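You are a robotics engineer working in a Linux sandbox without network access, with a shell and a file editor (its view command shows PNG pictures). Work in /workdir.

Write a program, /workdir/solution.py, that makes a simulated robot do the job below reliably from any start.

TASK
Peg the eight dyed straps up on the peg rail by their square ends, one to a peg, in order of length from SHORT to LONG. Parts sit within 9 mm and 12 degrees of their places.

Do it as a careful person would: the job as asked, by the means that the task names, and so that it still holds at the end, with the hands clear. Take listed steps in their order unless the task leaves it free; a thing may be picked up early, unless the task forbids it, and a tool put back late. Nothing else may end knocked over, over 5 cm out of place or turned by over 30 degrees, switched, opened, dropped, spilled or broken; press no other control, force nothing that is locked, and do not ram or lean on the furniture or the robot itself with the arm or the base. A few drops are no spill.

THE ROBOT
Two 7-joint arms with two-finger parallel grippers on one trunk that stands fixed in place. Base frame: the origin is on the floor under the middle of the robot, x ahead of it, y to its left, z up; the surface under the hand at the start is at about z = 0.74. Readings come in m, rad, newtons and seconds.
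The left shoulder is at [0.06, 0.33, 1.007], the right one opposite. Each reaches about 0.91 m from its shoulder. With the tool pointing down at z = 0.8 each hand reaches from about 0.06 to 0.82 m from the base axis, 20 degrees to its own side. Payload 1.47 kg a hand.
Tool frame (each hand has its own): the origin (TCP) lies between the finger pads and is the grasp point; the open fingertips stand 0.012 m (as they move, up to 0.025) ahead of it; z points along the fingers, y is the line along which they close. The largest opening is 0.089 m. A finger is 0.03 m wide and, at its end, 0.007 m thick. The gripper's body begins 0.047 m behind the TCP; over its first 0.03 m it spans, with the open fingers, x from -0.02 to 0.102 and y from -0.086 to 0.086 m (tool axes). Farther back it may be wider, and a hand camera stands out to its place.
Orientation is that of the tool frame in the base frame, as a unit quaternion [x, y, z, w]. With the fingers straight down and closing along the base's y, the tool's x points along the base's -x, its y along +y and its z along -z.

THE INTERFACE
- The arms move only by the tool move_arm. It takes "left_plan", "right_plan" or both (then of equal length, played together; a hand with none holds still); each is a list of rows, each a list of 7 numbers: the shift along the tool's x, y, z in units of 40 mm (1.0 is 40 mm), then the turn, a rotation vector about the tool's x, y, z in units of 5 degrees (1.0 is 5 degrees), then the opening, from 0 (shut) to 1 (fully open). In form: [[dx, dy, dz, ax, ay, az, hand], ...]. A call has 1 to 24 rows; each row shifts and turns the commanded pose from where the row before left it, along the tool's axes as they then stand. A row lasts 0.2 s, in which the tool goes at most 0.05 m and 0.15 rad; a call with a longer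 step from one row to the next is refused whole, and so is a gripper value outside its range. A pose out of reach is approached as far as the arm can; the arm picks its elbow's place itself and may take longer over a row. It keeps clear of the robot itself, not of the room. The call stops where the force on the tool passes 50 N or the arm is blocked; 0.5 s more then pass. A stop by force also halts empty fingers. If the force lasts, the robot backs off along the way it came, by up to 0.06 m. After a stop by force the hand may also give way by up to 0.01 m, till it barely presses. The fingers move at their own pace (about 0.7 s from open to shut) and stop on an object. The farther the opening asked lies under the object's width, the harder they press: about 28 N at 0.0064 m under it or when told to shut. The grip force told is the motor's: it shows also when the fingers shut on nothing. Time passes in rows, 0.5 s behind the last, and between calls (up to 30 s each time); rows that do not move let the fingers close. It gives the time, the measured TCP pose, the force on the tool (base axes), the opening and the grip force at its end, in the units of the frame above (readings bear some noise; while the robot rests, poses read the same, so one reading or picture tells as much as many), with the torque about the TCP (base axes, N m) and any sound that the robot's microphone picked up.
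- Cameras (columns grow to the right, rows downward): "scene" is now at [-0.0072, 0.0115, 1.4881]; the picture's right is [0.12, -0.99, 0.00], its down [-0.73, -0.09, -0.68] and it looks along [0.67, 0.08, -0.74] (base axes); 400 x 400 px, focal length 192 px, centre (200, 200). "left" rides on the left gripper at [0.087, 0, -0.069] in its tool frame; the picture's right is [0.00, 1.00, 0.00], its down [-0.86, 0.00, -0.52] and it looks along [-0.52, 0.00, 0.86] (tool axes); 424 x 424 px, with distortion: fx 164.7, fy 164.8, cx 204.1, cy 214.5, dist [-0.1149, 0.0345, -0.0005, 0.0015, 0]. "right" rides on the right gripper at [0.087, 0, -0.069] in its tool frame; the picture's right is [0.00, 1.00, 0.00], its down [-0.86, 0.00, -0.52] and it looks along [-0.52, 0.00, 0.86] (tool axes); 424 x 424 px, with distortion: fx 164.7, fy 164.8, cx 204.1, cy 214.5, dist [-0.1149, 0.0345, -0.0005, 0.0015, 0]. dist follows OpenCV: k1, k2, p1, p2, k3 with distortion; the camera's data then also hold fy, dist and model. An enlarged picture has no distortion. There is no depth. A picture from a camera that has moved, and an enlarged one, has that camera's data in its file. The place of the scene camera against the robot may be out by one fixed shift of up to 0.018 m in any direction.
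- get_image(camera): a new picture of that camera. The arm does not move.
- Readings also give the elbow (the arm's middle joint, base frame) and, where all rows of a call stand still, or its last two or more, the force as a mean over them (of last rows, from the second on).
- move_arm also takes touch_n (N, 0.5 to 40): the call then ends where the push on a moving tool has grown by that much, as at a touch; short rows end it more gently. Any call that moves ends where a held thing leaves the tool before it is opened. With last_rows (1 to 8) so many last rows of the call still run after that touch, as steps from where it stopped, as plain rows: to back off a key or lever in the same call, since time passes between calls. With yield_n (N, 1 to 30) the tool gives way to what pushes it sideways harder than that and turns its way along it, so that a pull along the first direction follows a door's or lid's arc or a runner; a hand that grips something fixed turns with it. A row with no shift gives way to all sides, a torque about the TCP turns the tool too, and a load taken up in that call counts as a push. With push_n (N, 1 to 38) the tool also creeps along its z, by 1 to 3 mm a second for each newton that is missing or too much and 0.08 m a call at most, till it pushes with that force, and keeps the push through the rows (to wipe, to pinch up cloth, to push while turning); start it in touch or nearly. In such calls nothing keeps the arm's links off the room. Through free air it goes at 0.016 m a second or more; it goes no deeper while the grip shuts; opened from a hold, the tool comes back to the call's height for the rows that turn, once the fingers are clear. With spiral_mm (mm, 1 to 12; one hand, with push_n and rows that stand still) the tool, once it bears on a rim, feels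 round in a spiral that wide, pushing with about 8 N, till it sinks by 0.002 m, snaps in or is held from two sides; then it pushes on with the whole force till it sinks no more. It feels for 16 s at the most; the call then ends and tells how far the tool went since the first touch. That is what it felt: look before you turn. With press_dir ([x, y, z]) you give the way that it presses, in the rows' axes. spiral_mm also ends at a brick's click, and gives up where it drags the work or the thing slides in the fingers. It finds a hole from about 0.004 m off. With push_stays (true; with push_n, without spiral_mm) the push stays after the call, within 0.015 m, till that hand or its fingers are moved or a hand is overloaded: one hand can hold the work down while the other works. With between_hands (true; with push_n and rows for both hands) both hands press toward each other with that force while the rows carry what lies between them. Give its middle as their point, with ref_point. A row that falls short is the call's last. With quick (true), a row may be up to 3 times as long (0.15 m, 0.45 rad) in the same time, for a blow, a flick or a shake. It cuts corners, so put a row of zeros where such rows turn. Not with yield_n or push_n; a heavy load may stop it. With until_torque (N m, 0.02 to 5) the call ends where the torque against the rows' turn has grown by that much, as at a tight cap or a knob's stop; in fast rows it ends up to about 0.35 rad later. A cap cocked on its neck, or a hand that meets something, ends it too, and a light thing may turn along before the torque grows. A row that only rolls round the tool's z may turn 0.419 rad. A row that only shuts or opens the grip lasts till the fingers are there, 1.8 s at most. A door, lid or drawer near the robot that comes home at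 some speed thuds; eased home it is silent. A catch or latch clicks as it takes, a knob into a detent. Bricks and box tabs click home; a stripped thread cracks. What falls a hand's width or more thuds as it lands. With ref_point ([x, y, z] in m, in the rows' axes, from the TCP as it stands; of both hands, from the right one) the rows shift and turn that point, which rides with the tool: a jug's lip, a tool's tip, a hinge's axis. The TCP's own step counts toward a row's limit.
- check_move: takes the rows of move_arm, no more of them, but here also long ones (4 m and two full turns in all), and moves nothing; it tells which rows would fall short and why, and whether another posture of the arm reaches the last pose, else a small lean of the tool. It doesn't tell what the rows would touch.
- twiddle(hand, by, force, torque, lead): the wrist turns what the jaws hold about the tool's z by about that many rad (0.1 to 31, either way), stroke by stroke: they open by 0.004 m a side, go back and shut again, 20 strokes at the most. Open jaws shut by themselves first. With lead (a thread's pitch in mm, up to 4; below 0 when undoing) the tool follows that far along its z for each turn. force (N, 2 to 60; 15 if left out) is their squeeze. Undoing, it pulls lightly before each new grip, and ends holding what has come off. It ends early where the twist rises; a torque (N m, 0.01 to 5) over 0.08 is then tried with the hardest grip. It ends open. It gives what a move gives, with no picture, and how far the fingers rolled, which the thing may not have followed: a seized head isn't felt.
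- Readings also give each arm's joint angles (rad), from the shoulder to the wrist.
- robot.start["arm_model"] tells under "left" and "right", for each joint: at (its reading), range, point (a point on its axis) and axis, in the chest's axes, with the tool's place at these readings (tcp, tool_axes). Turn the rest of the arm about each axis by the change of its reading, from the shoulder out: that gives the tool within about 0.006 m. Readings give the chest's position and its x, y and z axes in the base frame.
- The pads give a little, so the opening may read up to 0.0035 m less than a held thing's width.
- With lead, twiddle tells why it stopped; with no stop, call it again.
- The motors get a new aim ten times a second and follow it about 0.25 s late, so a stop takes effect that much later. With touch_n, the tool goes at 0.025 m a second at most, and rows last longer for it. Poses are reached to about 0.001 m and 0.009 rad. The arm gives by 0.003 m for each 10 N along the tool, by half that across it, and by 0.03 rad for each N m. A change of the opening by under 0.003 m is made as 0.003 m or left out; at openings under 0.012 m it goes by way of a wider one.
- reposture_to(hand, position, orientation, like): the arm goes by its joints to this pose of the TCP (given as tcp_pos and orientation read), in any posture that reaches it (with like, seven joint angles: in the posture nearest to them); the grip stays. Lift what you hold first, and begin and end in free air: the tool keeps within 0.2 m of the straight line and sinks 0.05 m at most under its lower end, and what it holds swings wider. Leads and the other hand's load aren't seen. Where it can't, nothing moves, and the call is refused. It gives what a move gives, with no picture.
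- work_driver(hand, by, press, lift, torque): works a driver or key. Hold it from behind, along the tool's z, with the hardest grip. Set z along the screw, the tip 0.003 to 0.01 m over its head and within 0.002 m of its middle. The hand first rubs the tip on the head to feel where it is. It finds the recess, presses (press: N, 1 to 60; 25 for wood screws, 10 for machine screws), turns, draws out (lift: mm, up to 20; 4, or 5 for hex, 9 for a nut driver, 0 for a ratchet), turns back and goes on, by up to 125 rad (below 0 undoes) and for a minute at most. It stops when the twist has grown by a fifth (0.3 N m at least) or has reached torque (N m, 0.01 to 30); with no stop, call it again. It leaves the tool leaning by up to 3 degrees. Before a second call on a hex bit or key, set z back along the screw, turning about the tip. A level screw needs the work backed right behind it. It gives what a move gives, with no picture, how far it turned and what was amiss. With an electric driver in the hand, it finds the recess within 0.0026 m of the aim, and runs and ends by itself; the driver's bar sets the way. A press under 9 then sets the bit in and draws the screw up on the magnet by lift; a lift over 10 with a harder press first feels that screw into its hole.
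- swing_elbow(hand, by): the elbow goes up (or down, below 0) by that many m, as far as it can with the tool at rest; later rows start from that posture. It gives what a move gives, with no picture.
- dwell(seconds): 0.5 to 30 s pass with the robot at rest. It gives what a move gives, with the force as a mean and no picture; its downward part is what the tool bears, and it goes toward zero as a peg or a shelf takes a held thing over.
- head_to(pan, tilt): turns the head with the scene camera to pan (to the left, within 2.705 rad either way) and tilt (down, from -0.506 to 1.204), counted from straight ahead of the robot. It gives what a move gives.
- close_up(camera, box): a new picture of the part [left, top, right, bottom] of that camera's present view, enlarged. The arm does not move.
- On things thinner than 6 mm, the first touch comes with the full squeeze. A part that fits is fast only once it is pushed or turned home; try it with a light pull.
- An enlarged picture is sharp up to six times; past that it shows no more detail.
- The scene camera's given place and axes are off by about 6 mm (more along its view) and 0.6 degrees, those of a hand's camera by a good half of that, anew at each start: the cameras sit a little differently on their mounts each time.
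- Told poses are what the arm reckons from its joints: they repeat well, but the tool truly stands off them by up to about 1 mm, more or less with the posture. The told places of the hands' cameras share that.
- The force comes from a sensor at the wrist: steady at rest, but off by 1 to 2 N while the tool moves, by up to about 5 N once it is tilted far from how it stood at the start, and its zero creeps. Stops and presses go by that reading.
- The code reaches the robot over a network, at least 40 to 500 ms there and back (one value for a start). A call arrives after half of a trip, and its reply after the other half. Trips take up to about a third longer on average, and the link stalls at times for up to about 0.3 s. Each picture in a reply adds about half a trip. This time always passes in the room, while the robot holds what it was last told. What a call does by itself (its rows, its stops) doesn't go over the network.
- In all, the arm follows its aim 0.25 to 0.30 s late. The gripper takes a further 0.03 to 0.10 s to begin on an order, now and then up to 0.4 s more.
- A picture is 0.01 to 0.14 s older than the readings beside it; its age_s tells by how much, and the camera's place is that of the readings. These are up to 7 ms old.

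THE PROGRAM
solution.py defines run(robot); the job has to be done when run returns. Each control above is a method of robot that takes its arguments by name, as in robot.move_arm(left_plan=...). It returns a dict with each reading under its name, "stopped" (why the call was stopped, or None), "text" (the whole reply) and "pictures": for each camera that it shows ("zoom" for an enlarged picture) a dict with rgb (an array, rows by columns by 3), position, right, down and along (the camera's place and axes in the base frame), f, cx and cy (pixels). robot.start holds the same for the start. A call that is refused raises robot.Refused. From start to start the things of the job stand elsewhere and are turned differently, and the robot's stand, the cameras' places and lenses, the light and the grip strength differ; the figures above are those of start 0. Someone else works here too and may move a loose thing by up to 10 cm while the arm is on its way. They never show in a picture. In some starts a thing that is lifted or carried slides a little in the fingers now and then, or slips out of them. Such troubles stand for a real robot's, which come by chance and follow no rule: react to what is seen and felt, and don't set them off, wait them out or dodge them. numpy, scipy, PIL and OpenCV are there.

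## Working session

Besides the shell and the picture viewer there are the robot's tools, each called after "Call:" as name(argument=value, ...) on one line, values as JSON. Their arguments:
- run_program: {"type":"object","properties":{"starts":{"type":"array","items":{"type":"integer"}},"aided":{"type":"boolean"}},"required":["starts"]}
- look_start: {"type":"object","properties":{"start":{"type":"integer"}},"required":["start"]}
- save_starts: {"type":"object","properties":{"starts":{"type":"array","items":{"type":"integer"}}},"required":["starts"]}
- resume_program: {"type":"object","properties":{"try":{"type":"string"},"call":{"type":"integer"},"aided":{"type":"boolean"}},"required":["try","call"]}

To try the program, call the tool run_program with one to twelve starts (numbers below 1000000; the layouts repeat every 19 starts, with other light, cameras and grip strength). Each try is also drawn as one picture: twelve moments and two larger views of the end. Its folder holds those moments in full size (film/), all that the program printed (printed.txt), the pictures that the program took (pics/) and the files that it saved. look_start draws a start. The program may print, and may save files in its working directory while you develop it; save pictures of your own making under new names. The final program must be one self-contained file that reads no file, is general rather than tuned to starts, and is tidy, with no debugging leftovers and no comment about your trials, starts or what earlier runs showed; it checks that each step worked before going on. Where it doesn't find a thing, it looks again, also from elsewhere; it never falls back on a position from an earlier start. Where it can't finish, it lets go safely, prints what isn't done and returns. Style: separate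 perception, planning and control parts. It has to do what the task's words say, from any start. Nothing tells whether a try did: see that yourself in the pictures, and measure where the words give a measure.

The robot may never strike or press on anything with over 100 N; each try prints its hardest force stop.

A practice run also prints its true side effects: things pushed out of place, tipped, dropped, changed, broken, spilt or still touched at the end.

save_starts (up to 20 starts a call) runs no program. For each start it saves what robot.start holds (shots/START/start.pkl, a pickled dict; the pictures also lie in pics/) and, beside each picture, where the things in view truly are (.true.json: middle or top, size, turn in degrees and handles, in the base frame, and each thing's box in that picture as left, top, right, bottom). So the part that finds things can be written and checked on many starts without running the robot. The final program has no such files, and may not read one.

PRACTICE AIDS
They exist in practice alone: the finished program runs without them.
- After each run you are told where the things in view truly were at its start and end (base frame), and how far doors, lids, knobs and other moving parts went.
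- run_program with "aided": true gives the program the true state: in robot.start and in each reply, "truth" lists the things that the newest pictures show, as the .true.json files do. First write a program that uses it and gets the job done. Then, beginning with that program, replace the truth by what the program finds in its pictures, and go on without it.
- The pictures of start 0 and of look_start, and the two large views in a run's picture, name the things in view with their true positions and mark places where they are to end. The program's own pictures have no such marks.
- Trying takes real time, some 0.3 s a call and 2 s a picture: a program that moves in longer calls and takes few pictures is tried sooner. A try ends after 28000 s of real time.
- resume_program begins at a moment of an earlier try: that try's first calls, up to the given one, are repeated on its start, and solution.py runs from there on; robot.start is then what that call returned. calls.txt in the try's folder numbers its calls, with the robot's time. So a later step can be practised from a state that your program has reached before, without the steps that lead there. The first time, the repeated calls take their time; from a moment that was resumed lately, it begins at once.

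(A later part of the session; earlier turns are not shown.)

```bash
cd /workdir; cat dev/src/b_see*
```

```text
# ===================================================================================== perception

CLEAR, FAINT = 0.44, 0.25    # support needed to find a strap, and to confirm an expected one

# How far a fit may shift a strap, turn it (both in its own axes) and change its length.
LEVEL = np.array([0.01, 0.01, 0, 0, 0, 0.1, 0.02])
LOOSE = np.array([0.01, 0.01, 0.01, 0, 0.1, 0.1, 0.02])
GRIPPED = np.array([0.01, 0.001, 0.0005, 0, 0.15, 0.01, 0])
PEGGED = np.array([0.01, 0.01, 0, 0, 0, 0.1, 0])


class View:
    """A picture with its camera. The camera's frame: x to the right, y down, z along the view."""

    def __init__(self, picture, correction=Pose()):
        axes = np.column_stack([picture["right"], picture["down"], picture["along"]])
        self.pose = Pose(picture["position"], Rotation.from_matrix(axes).as_matrix()) @ correction
        self.focal = np.array([picture["f"], picture.get("fy", picture["f"])])
        self.centre = np.array([picture["cx"], picture["cy"]]) - 0.5
        self.radial = picture.get("dist", (0, 0))[:2]
        self.rgb = np.asarray(picture["rgb"], np.float32)

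    def pixels(self, points):
        local = self.pose.inverse() @ points
        flat = local[..., :2] / np.maximum(local[..., 2:], 1e-3)
        square = np.minimum((flat ** 2).sum(-1, keepdims=True), 3)
        bend = 1 + self.radial[0] * square + self.radial[1] * square ** 2
        return flat * bend * self.focal + self.centre

    def rays(self, pixels):
        """The directions of these pixels of an undistorted view."""
        flat = (pixels - self.centre) / self.focal
        return np.insert(flat, 2, 1, axis=-1) @ self.pose.R.T

    def on_level(self, pixels, height):
        rays = self.rays(pixels)
        return self.pose.p + rays * (height - self.pose.p[2]) / np.minimum(rays[..., 2:], -1e-3)

    def pixel_size(self, points):
        return abs((points - self.pose.p) @ self.pose.R[:, 2:]) / self.focal[0]

    def shows(self, points):
        pixels = self.pixels(points)
        return ((pixels > 1) & (pixels < len(self.rgb) - 2)).all(-1)

    def sample(self, grid):
        """What is seen at a two-dimensional array of points."""
        return cv2.remap(self.rgb, self.pixels(grid).astype(np.float32), None, cv2.INTER_LINEAR,
                         borderMode=cv2.BORDER_REPLICATE)

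    def colours(self, grid):
        """The same with the hues stressed, so that shadows count for less."""
        rgb = self.sample(grid)
        return rgb + 2 * (rgb - rgb.mean(2, keepdims=True))


def patches(mask, least):
    """Boxes (left, top, right, bottom) round the patches of a mask that have so many pixels."""
    stats = cv2.connectedComponentsWithStats(mask.astype(np.uint8))[2][1:]
    stats = stats[stats[:, 4] >= least]
    return np.c_[stats[:, :2], stats[:, :2] + stats[:, 2:4]] - 0.5


def mount_correction(view, tool, opening):
    """How a hand's camera truly sits on its mount, from the dark fingers before a light ground."""
    brightness = cv2.blur(view.rgb, (3, 3)).max(2)
    boxes = patches(brightness < 0.55 * np.percentile(brightness, 75), brightness.size / 25)
    if len(boxes) != 2:
        return None
    left, right = boxes[boxes[:, 0].argsort()]
    marks = tool @ [(PAD_CORNER[0], -opening / 2, PAD_CORNER[1]),
                    (PAD_CORNER[0], opening / 2, PAD_CORNER[1]), (TIP_CORNER[0], 0, TIP_CORNER[1])]

    def misfit(shift):
        pixels = view.pixels(marks - view.pose.R @ shift)
        return pixels[(0, 1, 2), (0, 0, 1)] - (left[2], right[0], (left[1] + right[1]) / 2)

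    shift = least_squares(misfit, np.zeros(3)).x
    return Pose(shift) if norm(shift) < 0.02 else None


def peg_spots(view):
    """The middles of the strongly coloured patches in a view; wood's hues do not count."""
    rgb = cv2.GaussianBlur(view.rgb, (0, 0), 0.7)
    brightness = rgb.min(2)
    red, green, blue = (rgb / np.median(rgb[brightness >= np.percentile(brightness, 80)], 0)).T
    excess = np.max([blue - np.maximum(red, green), green - red, 0.8 * (red - 2 * green + blue)], 0)
    boxes = patches((excess > 0.08 + 0.1 * (red + green + blue)).T, 12)
    return (boxes[:, :2] + boxes[:, 2:]) / 2


def find_rail(view):
    """The rail, roughly: a level row of evenly spaced coloured spots, seen from above."""
    rays = view.rays(peg_spots(view))
    rays = rays[rays[:, 2] < -0.1]
    rays /= -rays[:, 2:]
    best, least = None, 0.15 * PEG_PITCH
    for first, last in product(rays, rays):
        across = first - last
        if across[1] <= abs(across[0]):
            continue
        drop = (COUNT - 1) * PEG_PITCH / norm(across)
        error = drop * norm(np.linspace(first, last, COUNT)[:, None] - rays).min(1).max()
        middle = view.pose.p + drop * (first + last) / 2
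        if error < least and middle[2] > TABLE + 0.15:
            best, least = Rail(turned(z=np.arctan2(-across[0], across[1])).moved(middle)), error
    return best


def fit_rail(views, rail):
    """The rail that fits the pegs in these views best, or None if they do not bear it out."""
    corners = np.array([[rail.pose.inverse() @ rail.peg(index, (face * ahead, above))
                         + (0, side * PEG_WIDTH / 2, 0)
                         for ahead, above in (PEG_TIP, PEG_TAIL)
                         for face in (1, -1) for side in (1, -1)] for index in range(COUNT)])

    def middle(view, index, change):
        pixels = view.pixels(rail.pose @ turned(z=change[3]).moved(change[:3]) @ corners[index])
        return (pixels.min(0) + pixels.max(0)) / 2

    def misfit(change):
        offsets = [spots - middle(view, index, change) for view, spots, index in pegs]
        return np.concatenate([offset[norm(offset).argmin()] for offset in offsets])

    sightings = [(view, peg_spots(view)) for view in views]
    for _ in range(2):
        pegs = [(view, spots, index) for view, spots in sightings for index in range(COUNT)
                if len(spots) and view.shows(rail.pose @ corners[index]).all()]
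        if len(pegs) < 4:
            return None
        fit = least_squares(misfit, np.zeros(4), loss="soft_l1", x_scale=0.01)
        rail = Rail(rail.pose @ turned(z=fit.x[3]).moved(fit.x[:3]))
    return rail if np.median(abs(fit.fun)) < 3 else None


def read_sign(view, rail, side):
    """How much better the sign at one end of the rail reads as SHORT than as LONG."""
    up, left = np.mgrid[0.035:0:-0.0005, 0.04:-0.04:-0.0005]
    grid = np.dstack([np.full_like(up, 0.006), left + side * SIGN_OFFSET, up])
    darkness = -view.sample(rail.pose @ grid).mean(2)

    def match(word):
        ink = cv2.putText(np.zeros((80, 300), np.uint8), word, (10, 60), cv2.FONT_HERSHEY_SIMPLEX,
                          2, 255, 9)
        x, y, width, height = cv2.boundingRect(ink)
        ink = cv2.resize(ink[y:y + height, x:x + width], (106, 24), interpolation=cv2.INTER_AREA)
        return cv2.matchTemplate(darkness, ink.astype(np.float32), cv2.TM_CCOEFF_NORMED).max()

    return match("SHORT") - match("LONG")


def overhead(views, middle, span):
    """Views from one place, joined into one that looks straight down: a pixel to a millimetre."""
    eye, size = views[0].pose.p, int(1000 * span)
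    offset = 1000 * (middle - eye)
    joined = View({"position": eye, "right": (0, -1, 0), "down": (-1, 0, 0), "along": -UP,
                   "f": -offset[2], "cx": size / 2 + offset[1], "cy": size / 2 + offset[0],
                   "rgb": np.zeros((size, size, 3))})
    grid = joined.on_level(np.indices((size, size)).T, middle[2])
    for view in views:
        joined.rgb = np.where(view.shows(grid)[..., None], view.sample(grid), joined.rgb)
    return joined


@lru_cache
def outline(length):
    """Points round a strap's face, in its frame: on the edge, their outward directions, points of
    the face close by, and which part of the strap they belong to."""
    corners = np.array([(0, 0, 0), (0, STRAP_WIDTH / 2, 0), (0.008, STRAP_WIDTH / 2, 0)]
                       + [(length - back, half, 0) for back, half in TAPER])
    counts, parts = (3, 2, 24, 1, 2, 2), ("square", "square", "sides", "point", "point", "point")
    edge = np.repeat(np.arange(len(counts)), counts)
    share = np.concatenate([(np.arange(count) + 0.5) / count for count in counts])
    along = np.diff(corners, axis=0)[edge]
    half = corners[edge] + along * share[:, None] - UP * STRAP_THICKNESS / 2
    points, outward = (np.r_[some, some * (1, -1, 1)] for some in (half, unit(np.cross(UP, along))))
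    face = np.clip(points, (0.012, -0.004, -1), (length - 0.018, 0.004, 1))
    return points, outward, face, np.tile(np.repeat(parts, counts), 2)


def in_sight(view, strap, hidden):
    """Which points of a strap's outline a view shows, if this stretch of the strap is hidden."""
    points = outline(strap.length)[0]
    return view.shows(strap.pose @ points) & (np.digitize(points[:, 0], hidden) != 1)


def support(view, strap, hidden=(0, 0)):
    """How clearly the view shows the least clear part of this strap's outline: 1 at best."""
    shown = in_sight(view, strap, hidden)
    if shown.sum() < 16:
        return 0.0
    points, outward, face, part = (values[shown] for values in outline(strap.length))
    margin = outward * (0.0008 + 1.2 * view.pixel_size(strap.pose @ points))
    face, inner, outer = view.colours(strap.pose @ [face, points - margin, points + margin])
    inner, outer = norm(inner - face), norm(outer - face)
    clearness = (outer - inner) / (outer + inner + 8)
    return min(clearness[part == kind].mean() for kind in set(part))


def find_edges(view, strap, reach):
    """Where the face's colour ends within reach of the outline (with no reach: the sharpest edges
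    right at it). Gives their pixels and normals; these are zero where there is no edge."""
    points, outward, face, _ = outline(strap.length)
    points, outward = strap.pose @ points, outward @ strap.pose.R.T
    pixel = view.pixel_size(points)
    offsets = np.linspace(-1, 1, 61) * np.maximum(reach, 1.5 * pixel)
    inner, outer = (view.colours(points[:, None] + outward[:, None] * (offsets + s)[..., None])
                    for s in (-pixel, pixel))
    strength = step = norm(outer - inner)
    if reach:
        colours = view.colours(strap.pose @ face[:, None])
        colours = [np.median(colours[abs(face[:, 0] - x) < 3 * reach], 0) for x in face[:, 0]]
        strength = 1 / (norm(inner - colours) + 30) - 1 / (norm(outer - colours) + 30)
    best = ndimage.gaussian_filter1d(strength, 3, mode="constant").argmax(1)
    best = np.arange(len(best)), best
    edges = points + outward * offsets[best][:, None]
    pixels = view.pixels(edges)
    tangents = unit(view.pixels(edges + 1e-4 * np.cross(strap.pose.R[:, 2], outward)) - pixels)
    return pixels, tangents[:, ::-1] * (1, -1) * (step[best] > 7)[:, None]


def fit_strap(view, strap, spread, reach=0.008, hidden=(0, 0)):
    """Fit a strap's outline, but for a hidden stretch, to the edges within reach."""
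    def varied(x):
        change = x * spread
        length = strap.length + change[6]
        middle = turned(*change[3:6]).moved(change[:3] + (strap.length / 2, 0, 0))
        return Strap(strap.pose @ middle @ Pose([-length / 2, 0, 0]), length)

    def misfit(x):
        trial = varied(x)
        errors = ((view.pixels(trial.pose @ outline(trial.length)[0]) - edges) * normals).sum(1)
        return np.r_[leeway * np.arcsinh(errors[shown] / leeway), 0.5 * x]

    x = np.zeros(len(spread))
    for within in (reach, reach / 2, reach / 4, 0):
        shown, leeway = in_sight(view, varied(x), hidden), 0.3 + 100 * within
        edges, normals = find_edges(view, varied(x), within)
        x = least_squares(misfit, x, max_nfev=20).x
    return varied(x)


def best_run(gains):
    """The first and last index of the run with the greatest sum, and that sum."""
    sums = np.r_[0, np.cumsum(gains)]
    last = (sums - np.minimum.accumulate(sums)).argmax()
    first = sums[:last + 1].argmin()
    return first, last - 1, sums[last] - sums[first]


def find_bands(view, height):
    """Plain, level bands of a strap's width along straight edges: their ends, best first."""
    detector = cv2.createLineSegmentDetector()
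    lines = [detector.detect(view.rgb[..., k].astype(np.uint8))[0] for k in (0, 2)]
    lines = np.reshape([line for some in lines if some is not None for line in some], (-1, 2, 2))
    stations = np.arange(-0.24, 0.24, 0.002)
    lanes = np.array([-0.7, -0.33, -0.16, 0.16, 0.33, 0.7]) * STRAP_WIDTH
    bands = []
    for (a, b), side in product(view.on_level(lines, height), (1, -1)):
        if not 0.025 < norm(b - a) < 0.3:
            continue
        along = unit(b - a)
        across = np.cross(UP, along)
        spine = (a + b + side * STRAP_WIDTH * across) / 2 + np.outer(stations, along)
        strip = view.colours(spine[:, None] + np.outer(lanes, across))
        face = strip[:, 1:-1].mean(1)
        colour = np.median(face[abs(stations) < norm(b - a) / 2], 0)
        alike = (norm(face - colour) < 20 + 0.22 * norm(colour)) & view.shows(spine)
        edged = (norm(strip[:, (0, -1)] - face[:, None]).min(1)
                 > 8 + 2 * norm(strip[:, 1:-1] - face[:, None]).max(1))
        first, last, score = best_run(np.where(alike, np.where(edged, 1, -0.4), -0.7))
        if score > 25:
            bands.append((score, spine[first], spine[last]))
    return [band[1:] for band in sorted(bands, key=lambda band: -band[0])]


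def lying_between(square, point):
    """The level strap whose upper face runs between these points."""
    along = unit(point - square)
    axes = np.column_stack([along, np.cross(along, UP), -UP])
    return Strap(Pose(square - UP * STRAP_THICKNESS / 2, axes), norm(point - square))


def levelled(view, strap, height):
    """The strap that looks the same in this view, but lies level at this height over the table."""
    face = view.pixels(strap.at([0, 1]) + UP * STRAP_THICKNESS / 2)
    return lying_between(*view.on_level(face, TABLE + height + STRAP_THICKNESS))


def find_straps(view, height, spread, least=CLEAR):
    """The straps that lie in a view at about this height, the clearest first."""
    straps, tried = [], []
    for a, b in find_bands(view, height):
        middle = (a + b) / 2
        if (any(strap.covers(np.array([a + middle, b + middle]) / 2) for strap in straps)
                or sum(norm(middle - other) < 0.004 for other in tried) > 1):
            continue
        tried.append(middle)
        fits = [fit_strap(view, lying_between(square, end + tip * unit(end - square)), spread)
                for square, end in ((a, b), (b, a)) for tip in (0, 0.008)]
        strap = max(fits, key=lambda fit: support(view, fit))
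        whole = 0.08 < strap.length < 0.27 and view.shows(strap.at([0, 1])).all()
        if whole and support(view, strap) > least:
            straps.append(strap)
    return sorted(straps, key=lambda strap: -support(view, strap))


def find_lying(view, expected):
    """How a strap lies, seen from close by: level on its rest or the table, or else aslant."""
    def is_it(strap):
        return (support(view, strap) > FAINT and view.shows(strap.at([-0.02, 1.02])).all()
                and abs(strap.length - expected.length) < SAME_LENGTH)

    strap = fit_strap(view, fit_strap(view, expected, LEVEL, 0.01), LOOSE, 0.004)
    if not is_it(strap):
        strap = next(filter(is_it, find_straps(view, TABLE + REST_HEIGHT / 2, LOOSE, FAINT)), None)
    if strap is None:
        return None
    for height in (REST_HEIGHT, 0):
        ends = strap.at([0, 1])[:, 2] - STRAP_THICKNESS / 2 - TABLE
        if abs(np.maximum(ends, 0) - height).max() < 0.005:
            strap = fit_strap(view, levelled(view, strap, height), LEVEL, 0.004)
    return strap if is_it(strap) else None


def find_held(view, tool, expected):
    """How a strap sits in the fingers, going by its pointed half, or None if it is not made out.
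    Changes that are too small to be told are not believed."""
    hidden = (-1, (expected.pose.inverse() @ tool.p)[0] + 0.6 * FINGER_WIDTH)
    fits = [expected.slid(slide) for slide in (0, 0.015, -0.015)]
    for _ in range(2):
        fits = [fit_strap(view, fit, GRIPPED, 0.012, hidden) for fit in fits]
    strap = max(fits + [expected],
                key=lambda fit: min(support(view, fit, hidden), CLEAR) * view.shows(fit.at(0.94)))
    if support(view, strap, hidden) < FAINT:
        return None
    slide, _, tilt = expected.pose.inverse() @ strap.pose.p
    return strap if abs(tilt) > 0.008 else expected.slid(slide * (abs(slide) > 0.003))


def hangs(view, expected):
    """Whether a view shows this strap hanging in its peg."""
    hidden = (-1, 0.035)
    spread = PEGGED * np.r_[view.shows(expected.at(1.06)), np.ones(6)]
    strap = fit_strap(view, expected, spread, 0.01, hidden)
    return support(view, strap, hidden) > CLEAR and norm(strap.at(0.5) - expected.at(0.5)) < 0.012
```

```bash
cd /workdir; cat dev/src/c_plan*
```

```text
# ======================================================================================= planning

PARK = np.array([0.1, -0.8, 0.0, 2.2, 0.0, 1.6, -2.2])
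LIMIT_MARGIN = 0.2
TRANSIT_GAP, WORK_GAP = 0.025, 0.004
FINGER_BALLS = 6
PRESS_GAP, TOUCH_OVERRUN = 0.007, 0.0017      # before a peg's tail, and past it once it is felt
PRESS_STROKE, PRESS_TRAVEL = 0.016, 0.0105    # asked of the arm, and needed at the peg's tail
STRETCHED, MOST_INWARD = 0.5, 0.98            # the elbow's bend, and its swivel

# Leans that take a hand in under the rail, and whether its camera is then on top.
LOW_HOLDS = [(0, False), (0.35, False), (0.6, False), (0.6, True), (0.8, True), (0.95, True)]


def hand_balls(opening):
    """Balls (x, y, z, radius) that cover a hand, in its tool frame; the fingers come first."""
    half = opening / 2
    paired = [(0.011, half + 0.003, 0.020, 0.005), (-0.011, half + 0.003, 0.020, 0.005),
              (0, half + 0.002, -0.002, 0.015), (0, half + 0.015, -0.028, 0.018),
              (0, 0.043 + 0.6 * half, -0.048, 0.015), (0, 0.026, -0.072, 0.032),
              (0, 0.022, -0.10, 0.036), (0, 0.012, -0.135, 0.042), (0, 0.04, -0.17, 0.016),
              (-0.046, 0.015, -0.092, 0.017), (-0.046, 0.015, -0.112, 0.017),
              (0.086, 0.007, -0.078, 0.018)]
    single = [(0.058, 0, -0.105, 0.016), (0, 0, -0.17, 0.044), (0, 0, -0.21, 0.044),
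              (0, 0, -0.255, 0.047)]
    return np.array([(x, y * s, z, r) for x, y, z, r in paired for s in (1, -1)] + single)


class Arm:
    """Kinematics and bulk of one arm. Postures are rows of seven joint angles."""

    def __init__(self, start, hand):
        model = start["arm_model"][hand]
        chest = np.array(start["chest position"])
        self.side = SIDE[hand]
        self.at = np.array(model["at"])
        self.low, self.high = np.array(model["range"]).T
        self.points = np.array(model["point"]) + chest
        self.axes = unit(np.array(model["axis"]))
        self.cross = [np.cross(np.eye(3), axis) for axis in self.axes]
        self.tool = Pose(model["tcp"] + chest,
                         Rotation.from_matrix(np.transpose(model["tool_axes"])).as_matrix())

    def forward(self, q):
        """Tool positions, tool axes, joint points and joint axes of the postures."""
        R, t = np.tile(np.eye(3), (len(q), 1, 1)), np.zeros((len(q), 3))
        points, axes = np.zeros((2, len(q), 7, 3))
        for i, cross in enumerate(self.cross):
            points[:, i], axes[:, i] = R @ self.points[i] + t, R @ self.axes[i]
            angle = (q[:, i] - self.at[i])[:, None, None]
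            R = R @ (np.eye(3) + np.sin(angle) * cross + (1 - np.cos(angle)) * (cross @ cross))
            t = points[:, i] - R @ self.points[i]
        return R @ self.tool.p + t, R @ self.tool.R, points, axes

    def pose(self, posture):
        p, R = self.forward(posture[None])[:2]
        return Pose(p[0], R[0])

    def solve(self, pose, q, rounds):
        """The postures nearest to q that reach the pose, and which of them do."""
        low, high = self.low + LIMIT_MARGIN, self.high - LIMIT_MARGIN
        for _ in range(rounds):
            p, R, points, axes = self.forward(q)
            D = pose.R @ R.transpose(0, 2, 1)
            spin = (D - D.transpose(0, 2, 1))[:, (2, 0, 1), (1, 2, 0)]
            spin = unit(spin) * np.arctan2(norm(spin), np.einsum("nii->n", D) - 1)[:, None]
            error = np.c_[pose.p - p, 0.3 * spin]
            J = np.concatenate([np.cross(axes, p[:, None] - points), 0.3 * axes], 2)
            damping = (1e-6 + 0.02 * norm(error) ** 2)[:, None, None] * np.eye(6)
            step = J @ np.linalg.solve(J.transpose(0, 2, 1) @ J + damping, error[..., None])
            step /= np.maximum(1, 2 * abs(step).max(1, keepdims=True))
            q = np.clip(q + step[..., 0], low, high)
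        return q, norm(error) < 5e-4

    def swivel(self, q):
        """How far the elbow is swung outward from upright, about the line to the wrist."""
        shoulder, elbow, wrist = self.forward(q)[2][:, (1, 3, 4)].transpose(1, 0, 2)
        line = unit(wrist - shoulder)
        up = unit(UP - line * line[:, 2:])
        return self.side * np.arctan2(*((elbow - shoulder) * [np.cross(up, line), up]).sum(2))

    def balls(self, q, carried):
        """Centres and radii of balls over the tool (given in its frame) and then the links."""
        p, R, points, axes = self.forward(q)
        shoulder, upper, elbow, wrist = points[:, 1:5].transpose(1, 0, 2)
        fore = axes[:, 4] * ((elbow - wrist) * axes[:, 4]).sum(1, keepdims=True)
        a, b, c = (axes[:, 1::2] * self.side).transpose(1, 0, 2)
        links = [(wrist + 0.058 * c, 0.048), (wrist - 0.012 * c, 0.05),
                 (wrist + 0.15 * fore + 0.058 * c, 0.048), (wrist + 0.3 * fore + 0.015 * c, 0.052),
                 (wrist + 0.47 * fore, 0.05), (wrist + 0.63 * fore + 0.02 * b, 0.058),
                 ((elbow + wrist) / 2 + 0.35 * fore + 0.06 * b, 0.06), (elbow + 0.065 * b, 0.06),
                 (elbow, 0.06), (0.2 * shoulder + 0.8 * upper, 0.06),
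                 (0.45 * shoulder + 0.55 * upper - 0.03 * a, 0.062),
                 (0.7 * shoulder + 0.3 * upper - 0.07 * a, 0.065), (shoulder - 0.075 * a, 0.07),
                 (shoulder, 0.075), (shoulder - 0.1 * UP, 0.08), (shoulder - 0.2 * UP, 0.08)]
        on_tool = p[:, None] + carried[:, :3] @ R.transpose(0, 2, 1)
        centres = np.concatenate([on_tool, np.stack([centre for centre, _ in links], 1)], 1)
        return centres, np.r_[carried[:, 3], [radius for _, radius in links]]


def furniture(rail, hung, lying):
    """The frame and the boxes (low corner, high corner) in it that the arms keep off."""
    if rail is None:
        return Pose(), np.array([[(0.5, -2, 0), (2, 2, 1.08)], [(-1, 0.62, 0), (2, 2, 2)],
                                 [(-1, -2, 0), (2, -0.62, 2)]])
    end, table = (COUNT - 1) / 2 * PEG_PITCH, TABLE - rail.pose.p[2]
    boxes = [[(0.002, -end - 0.1, -0.022), (0.03, end + 0.1, 0.03)], [(0.16, -2, -1), (2, 2, 1)]]
    for s in (1, -1):
        boxes += [[(-0.002, s * (end + 0.032), -1), (0.04, s * (end + 0.072), 0)],
                  [(-0.24, s * (end + 0.032), -1), (0, s * (end + 0.072), table + 0.015)],
                  [(-2, s * 0.72, -1), (2, s * 2, 1)]]
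    if lying:
        ends = rail.pose.inverse() @ np.vstack([strap.at([0, 1]) for strap in lying])
        boxes.append([ends.min(0) - (0.01, 0.03, 1), ends.max(0) + (0.01, 0.03, 0.001)])
    for index in range(COUNT):
        y = end - index * PEG_PITCH
        boxes.append([(PEG_TAIL[0], y - 0.007, PEG_TIP[1]), (0.012, y + 0.007, PEG_TAIL[1])])
        if index in hung:
            boxes.append([(-0.004, y - 0.012, SEAT[1] - hung[index]), (0.002, y + 0.012, 0)])
    return rail.pose, np.sort(boxes, 1)


class Space:
    """What one arm may do, with what it holds, among the furniture and beside the other arm."""

    def __init__(self, arms, hand, other_posture, obstacles, opening=OPENING, load=None):
        self.arm, (self.frame, self.boxes) = arms[hand], obstacles
        self.random = np.random.default_rng(0)
        self.carried = hand_balls(opening)
        self.working = FINGER_BALLS
        self.loaded = load is not None
        if self.loaded:
            spine = load.at(np.linspace(0.03, 0.97, 8))
            self.carried = np.r_[np.c_[spine, np.full(len(spine), 0.014)], self.carried]
            self.working += len(spine)
        centres, radii = arms[OTHER[hand]].balls(other_posture[None], hand_balls(OPENING))
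        mast = [(-0.04, 0, z) for z in np.arange(0.8, 1.6, 0.1)]
        self.others, self.other_radii = np.r_[centres[0], mast], np.r_[radii, [0.1] * len(mast)]

    def gap(self, q, at_work=False):
        """The least clearance of each posture. At work, fingers and load may touch things."""
        centres, radii = self.arm.balls(q, self.carried[self.working if at_work else 0:])
        gap = centres[..., 2] - TABLE
        local = self.frame.inverse() @ centres
        for low, high in self.boxes:
            gap = np.minimum(gap, norm(local - np.clip(local, low, high)))
        squares = ((centres ** 2).sum(2)[..., None] - 2 * centres @ self.others.T
                   + (self.others ** 2).sum(1))
        gap = np.minimum(gap, (np.sqrt(abs(squares)) - self.other_radii).min(2) - 0.008)
        own = norm(centres[:, :-12, None] - centres[:, None, -7:]) - radii[-7:]
        gap[:, :-12] = np.minimum(gap[:, :-12], own.min(2))
        elbow_room = 0.15 * (self.arm.swivel(q) + MOST_INWARD)
        return np.minimum((gap - radii)[:, :-3].min(1), elbow_room)

    def trace(self, q, poses):
        """Follow straight tool moves from postures q at poses[0]: the last postures and a cost."""
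        cost = np.zeros(len(q))
        for start, end in zip(poses[:1] + poses, poses):
            if np.isinf(cost).all():
                break
            steps = int(norm(end.p - start.p) / 0.04 + norm(start.turn_to(end)) / 0.2) + 1
            for share in np.arange(1, steps + 1) / steps:
                before = q
                q, reached = self.arm.solve(start.toward(end, share), q, 5)
                gap = self.gap(q, at_work=True)
                spare = np.minimum(q - self.arm.low, self.arm.high - q)
                strain = (12 * (np.clip(0.6 - spare, 0, 1) ** 2).sum(1) + 2 * norm(q - before)
                          + 3 * np.clip(1 - gap / 0.04, 0, 1) ** 2)
                cost = np.where(reached & (gap > WORK_GAP), np.maximum(cost, strain), np.inf)
        return q, cost

    def postures(self, poses):
        """All ways to make these straight moves: first postures, last postures and costs."""
        seeds = np.random.default_rng(0).uniform([-0.5, -0.6, -1.8, 0.8, -2.6, -1.2, -2.8],
                                                 [2.2, 1.5, 1.2, 2.6, 2.6, 1.8, 2.8], (80, 7))
        first, reached = self.arm.solve(poses[0], seeds, 30)
        first = first[reached]
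        last, cost = self.trace(first, poses)
        good = np.isfinite(cost)
        return first[good], last[good], cost[good]

    def way_out(self, posture):
        """A tool pose close by that has more room, if this posture has hardly any; else None."""
        here, best, most = self.arm.pose(posture), None, self.gap(posture[None])[0]
        ways = [-here.R[:, 2], *product((-1, 0), (-1, 0, 1), (0, 1))] if most < WORK_GAP else []
        for way in ways:
            pose = here.moved(0.02 * unit(np.array(way)))
            q, reached = self.arm.solve(pose, posture[None], 6)
            if reached[0] and self.gap(q)[0] > most + 0.001:
                best, most = pose, self.gap(q)[0]
        return best

    def path(self, start, goal):
        """Postures from start to goal with free straight joint moves between them, or None."""
        ends = np.array([start, goal])
        margin = min(TRANSIT_GAP, self.gap(ends).min() - 0.002)
        tools = self.arm.forward(ends)[0]
        slack = 0.07 if self.loaded else 0.25

        def reach(a, b):
            """The postures from a toward b that are free, and whether that is all of them."""
            q = np.linspace(a, b, int(abs(b - a).max() / 0.04) + 2)
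            p = self.arm.forward(q)[0]
            near = ((p > tools.min(0) - slack) & (p < tools.max(0) + slack)).all(1)
            free = near & (self.gap(q) > margin)
            return (q, True) if free.all() else (q[:max(free.argmin(), 1)], False)

        def shortened(route):
            dense = np.vstack([np.linspace(a, b, 5)[1:] for a, b in zip(route, route[1:])])
            result = [start]
            while len(dense):
                k = next((k for k in range(len(dense) - 1, 0, -1)
                          if reach(result[-1], dense[k])[1]), 0)
                result.append(dense[k])
                dense = dense[k + 1:]
            return result

        if reach(start, goal)[1]:
            return [start, goal]
        random, first, last = self.random, self.arm.pose(start), self.arm.pose(goal)
        trees = [[[start]], [[goal]]]
        for attempt in range(300):
            share, spread = random.uniform(), min(1.0, 0.15 + attempt / 100)
            aim = first.toward(last, share).moved(random.normal([-0.03, 0, 0.03], 0.1) * spread)
            seed = start + share * (goal - start) + random.normal(0, spread, 7)
            target = self.arm.solve(aim @ turned(*random.normal(0, spread / 2, 3)), seed[None], 6)
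            target, routes = target[0][0], [None, None]
            for k in (0, 1) if attempt % 2 else (1, 0):
                route = min(trees[k], key=lambda route: norm(route[-1] - target))
                free, joined = reach(route[-1], target)
                target = free[-1 if joined else 2 * len(free) // 3]
                routes[k] = route + [target]
                trees[k].append(routes[k])
            if joined:
                return shortened(routes[0] + routes[1][-2::-1])
        return None


@dataclass
class Grasp:
    """A hold on a strap's edges, so far from its square end. The tool leans toward the point (or
    away, if below 0), and has its camera on the point's side unless reversed."""
    station: float
    lean: float
    reverse: bool = False

    def on(self, strap):
        """The tool's pose in the strap's frame, with the fingertips as deep as the table lets."""
        bite = np.clip((strap.pose @ [self.station, 0, 0])[2] - TABLE, 0.0015, 0.011)
        reach = (bite - FINGER_WIDTH / 2 * abs(np.sin(self.lean))) / np.cos(self.lean)
        return (Pose([self.station, 0, 0]) @ turned(y=-self.lean) @ turned(z=np.pi * self.reverse)
                @ Pose([0, 0, reach - FINGER_AHEAD]))

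    def nearby(self, strap):
        """Others a little farther along the strap, either way."""
        stations = self.station + np.array([-0.018, 0.018, -0.036, 0.036])
        return [replace(self, station=station) for station in stations
                if 0.012 < station < strap.length - 0.025]


@dataclass
class Carry:
    """A way to move a strap, to its peg or else its slot, and the posture to begin in."""
    cost: float
    hand: str
    grasp: Grasp
    to_peg: bool
    posture: np.ndarray


def suits_peg(held):
    """Whether a strap is held so that the peg has room and the point stays in view."""
    station = held.pose.inverse().p[0]
    return station > 0.042 and 0.04 < held.length - station < 0.125


def centred(held):
    """A strap, in the tool's frame, once the closing fingers have set it straight between them."""
    along, across = unit(held.pose.R[:, 0] * (1, 0, 1)), (0, np.sign(held.pose.R[1, 1]), 0)
    axes = np.column_stack([along, across, np.cross(along, across)])
    return replace(held, pose=Pose(held.pose.p * (1, 0, 1), axes))


def fetch_moves(rail, strap, tool):
    """Tool poses: looking at the strap, over it, at it, lifted, drawn out from the rail, clear."""
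    at = strap.pose @ tool
    over = at.moved(0.025 * UP)
    hover = at.moved(rail.shift(-np.clip(rail.depth(at.p) + 0.12, 0, 0.2), 0, 0.07))
    under = np.clip(rail.depth(np.r_[strap.at([0, 1]), [at.p + rail.shift(0.06)]]).max() + 0.06,
                    0, None)
    drawn = over.moved(rail.shift(-under))
    return [hover, over, at, over, drawn, drawn.moved(0.06 * UP)]


def hang_moves(rail, peg, held):
    """Tool poses: before the peg, lowered, under it, in it, upright in it, withdrawn.
    A strap that was taken with a lean goes in aslant, which keeps the wrist off the table."""
    lean = np.arcsin(-held.pose.R[2, 0])
    upright = rail.seat(peg) @ held.pose.inverse()
    aslant = rail.seat(peg) @ turned(y=np.clip(0.6 * lean, 0, 0.2)) @ held.pose.inverse()
    way_in = [(-0.05, 0.01), (-0.035, -0.027), (-0.004, -0.027), (-0.002, 0)]
    return ([aslant.moved(rail.shift(ahead, 0, up)) for ahead, up in way_in]
            + [upright.moved(rail.shift(-0.001)), upright.moved(rail.shift(-0.06, 0, 0.015))])


def press_moves(rail, peg, hand, swing, dip, stroke):
    """Tool poses of the shut hand, camera uppermost: waiting, near the peg's tail, pressing it."""
    R = (rail.pose @ turned(z=-SIDE[hand] * swing) @ turned(y=np.pi / 2 + dip)
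         @ turned(z=np.pi)).R
    edge = [0, -SIDE[hand] * (FINGER_THICKNESS - 0.001), FINGER_AHEAD + 0.001]
    touching = Pose(rail.peg(peg, PEG_TAIL) - R @ edge, R)
    return [touching.moved(rail.shift(-0.035, 0, 0.01) - 0.03 * R[:, 2]),
            touching.moved(rail.shift(-PRESS_GAP)), touching.moved(rail.shift(stroke))]


def plan_carries(spaces, postures, rail, strap, peg, slot):
    """Ways to carry a strap, the best first: to its peg, then, for one that lies awkwardly, back
    to its slot on the rest."""
    def carries(grasps, to_peg):
        for hand, grasp in product(HANDS, grasps):
            tool = grasp.on(strap)
            first, last, cost = spaces[hand].postures(fetch_moves(rail, strap, tool))
            if not len(first):
                continue
            stage, _, delivery = spaces[hand].postures(
                hang_moves(rail, peg, replace(strap, pose=tool.inverse())) if to_peg
                else fetch_moves(rail, slot, tool)[::-1])
            if len(stage):
                cost += 0.15 * norm(first - postures[hand]) + 2 * (last[:, 3] < STRETCHED)
                cost += (delivery + 0.5 * norm(last[:, None] - stage)).min(1) + 2 * abs(grasp.lean)
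                yield Carry(cost.min(), hand, grasp, to_peg, first[cost.argmin()])

    middle, raised = strap.length / 2 - 0.008, strap.at(0.5)[2] > TABLE + REST_HEIGHT / 2
    grasps = [Grasp(middle, lean) for lean in np.radians([0, 8, 15, 22] if raised else [0])]
    yield from sorted(carries(grasps, True), key=lambda carry: carry.cost)
    grasps = [Grasp(station, sign * lean, reverse != (sign < 0)) for station, sign, (lean, reverse)
              in product((middle, strap.length - 0.03, 0.02), (1, -1), LOW_HOLDS)]
    yield from sorted(carries(grasps, False), key=lambda carry: carry.cost)


def behind_rest(slot, strap):
    """How far a strap lies behind the rest that has this slot."""
    away = slot.pose.R[:, 0] * np.sign(slot.pose.R[0, 0])
    return ((strap.at([0, 1]) - slot.at(0.5)) @ away).min() - REST_DEPTH / 2


def drag_way(rail, spot, room, others):
    """How to drag a spot of a strap: out from under the rail and away from the stand's feet, but
    within the room behind the rest and short of the other straps."""
    left = (rail.pose.inverse() @ spot)[1]
    from_foot = left - np.sign(left) * SIGN_OFFSET
    aside = 0.035 * np.sign(from_foot) * (abs(from_foot) < 0.07)
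    for other in others:
        ahead, beside, _ = ((other.at(np.linspace(0, 1, 9)) - spot) @ rail.pose.R).T
        room = (-ahead - 0.04).min(initial=room, where=(ahead < 0) & (abs(beside - aside) < 0.06))
    return rail.shift(-max(min(rail.depth(spot) + 0.1, room), 0.01), aside)


def plan_drag(spaces, rail, strap, slot, others):
    """A way to drag a fallen strap into the open with the fingertips, turning its point to the
    robot: the hand, its first posture and its poses, of which the third and fourth touch."""
    heading = rail.pose.R.T @ strap.pose.R[:, 0]
    askew = np.arctan2(heading[1], -heading[0])
    for most, station, swing, (lean, reverse), hand in product(
            (1.1, 0.6, 0), (strap.length - 0.022, strap.length / 2, 0.015), (0, 0.4, -0.4),
            LOW_HOLDS[1:], HANDS):
        spot, turn = strap.pose @ [station, 0, 0], np.clip(1.4 * askew, -most, most)
        way = drag_way(rail, spot, behind_rest(slot, strap) - STRAP_WIDTH / 2, others)
        first, last = (Strap(Pose(point, rail.pose.R) @ turned(z=yaw) @ turned(y=np.pi), 0)
                       for point, yaw in ((spot, swing - turn / 2), (spot + way, swing + turn / 2)))
        tool = Grasp(-TIP_CORNER[0] / np.cos(lean), lean, reverse).on(first)
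        moves = fetch_moves(rail, first, tool)[:3] + fetch_moves(rail, last, tool)[2::-1]
        postures, _, cost = spaces[hand].postures(moves)
        if len(postures):
            return hand, postures[(cost + 0.3 * norm(postures - PARK)).argmin()], moves
    return None


def plan_press(space, rail, peg, hand):
    """The tool poses that press a peg open and the posture to begin them in, or None."""
    toward = rail.pose.R.T @ (rail.peg(peg) - space.arm.points[0])
    outstretched = np.degrees(np.arctan2(-SIDE[hand] * toward[1], toward[0])), 14
    best, least = None, np.inf
    for place, (swing, dip) in enumerate([(35, 25), (45, 30), (35, 40), (55, 40), outstretched]):
        poses = press_moves(rail, peg, hand, *np.radians([swing, dip]), PRESS_STROKE)
        first, _, cost = space.postures(poses if dip > 14 else poses[:2])
        cost += 0.3 * norm(first - PARK) + 0.5 * place
        if len(first) and cost.min() < least:
            best, least = (poses, first[cost.argmin()]), cost.min()
    return best


def rank(straps, pegs):
    """The length that belongs in each peg, unless the straps' order is in doubt."""
    lengths = sorted(strap.length for strap in straps[:COUNT])
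    if len(lengths) < COUNT or np.diff(lengths).min() < SAME_LENGTH:
        return {}
    return dict(zip(pegs, lengths))


def assign(straps, lengths):
    """For each peg, the strap that seems to be of its length; a fallen one may be foreshortened."""
    pegs = list(lengths)
    errors = np.subtract.outer([strap.length for strap in straps], list(lengths.values()))
    errors = np.minimum(abs(errors) / (5 * SAME_LENGTH), 1)
    return {pegs[j]: replace(straps[i], length=lengths[pegs[j]])
            for i, j in zip(*linear_sum_assignment(errors)) if errors[i, j] < 1}
```

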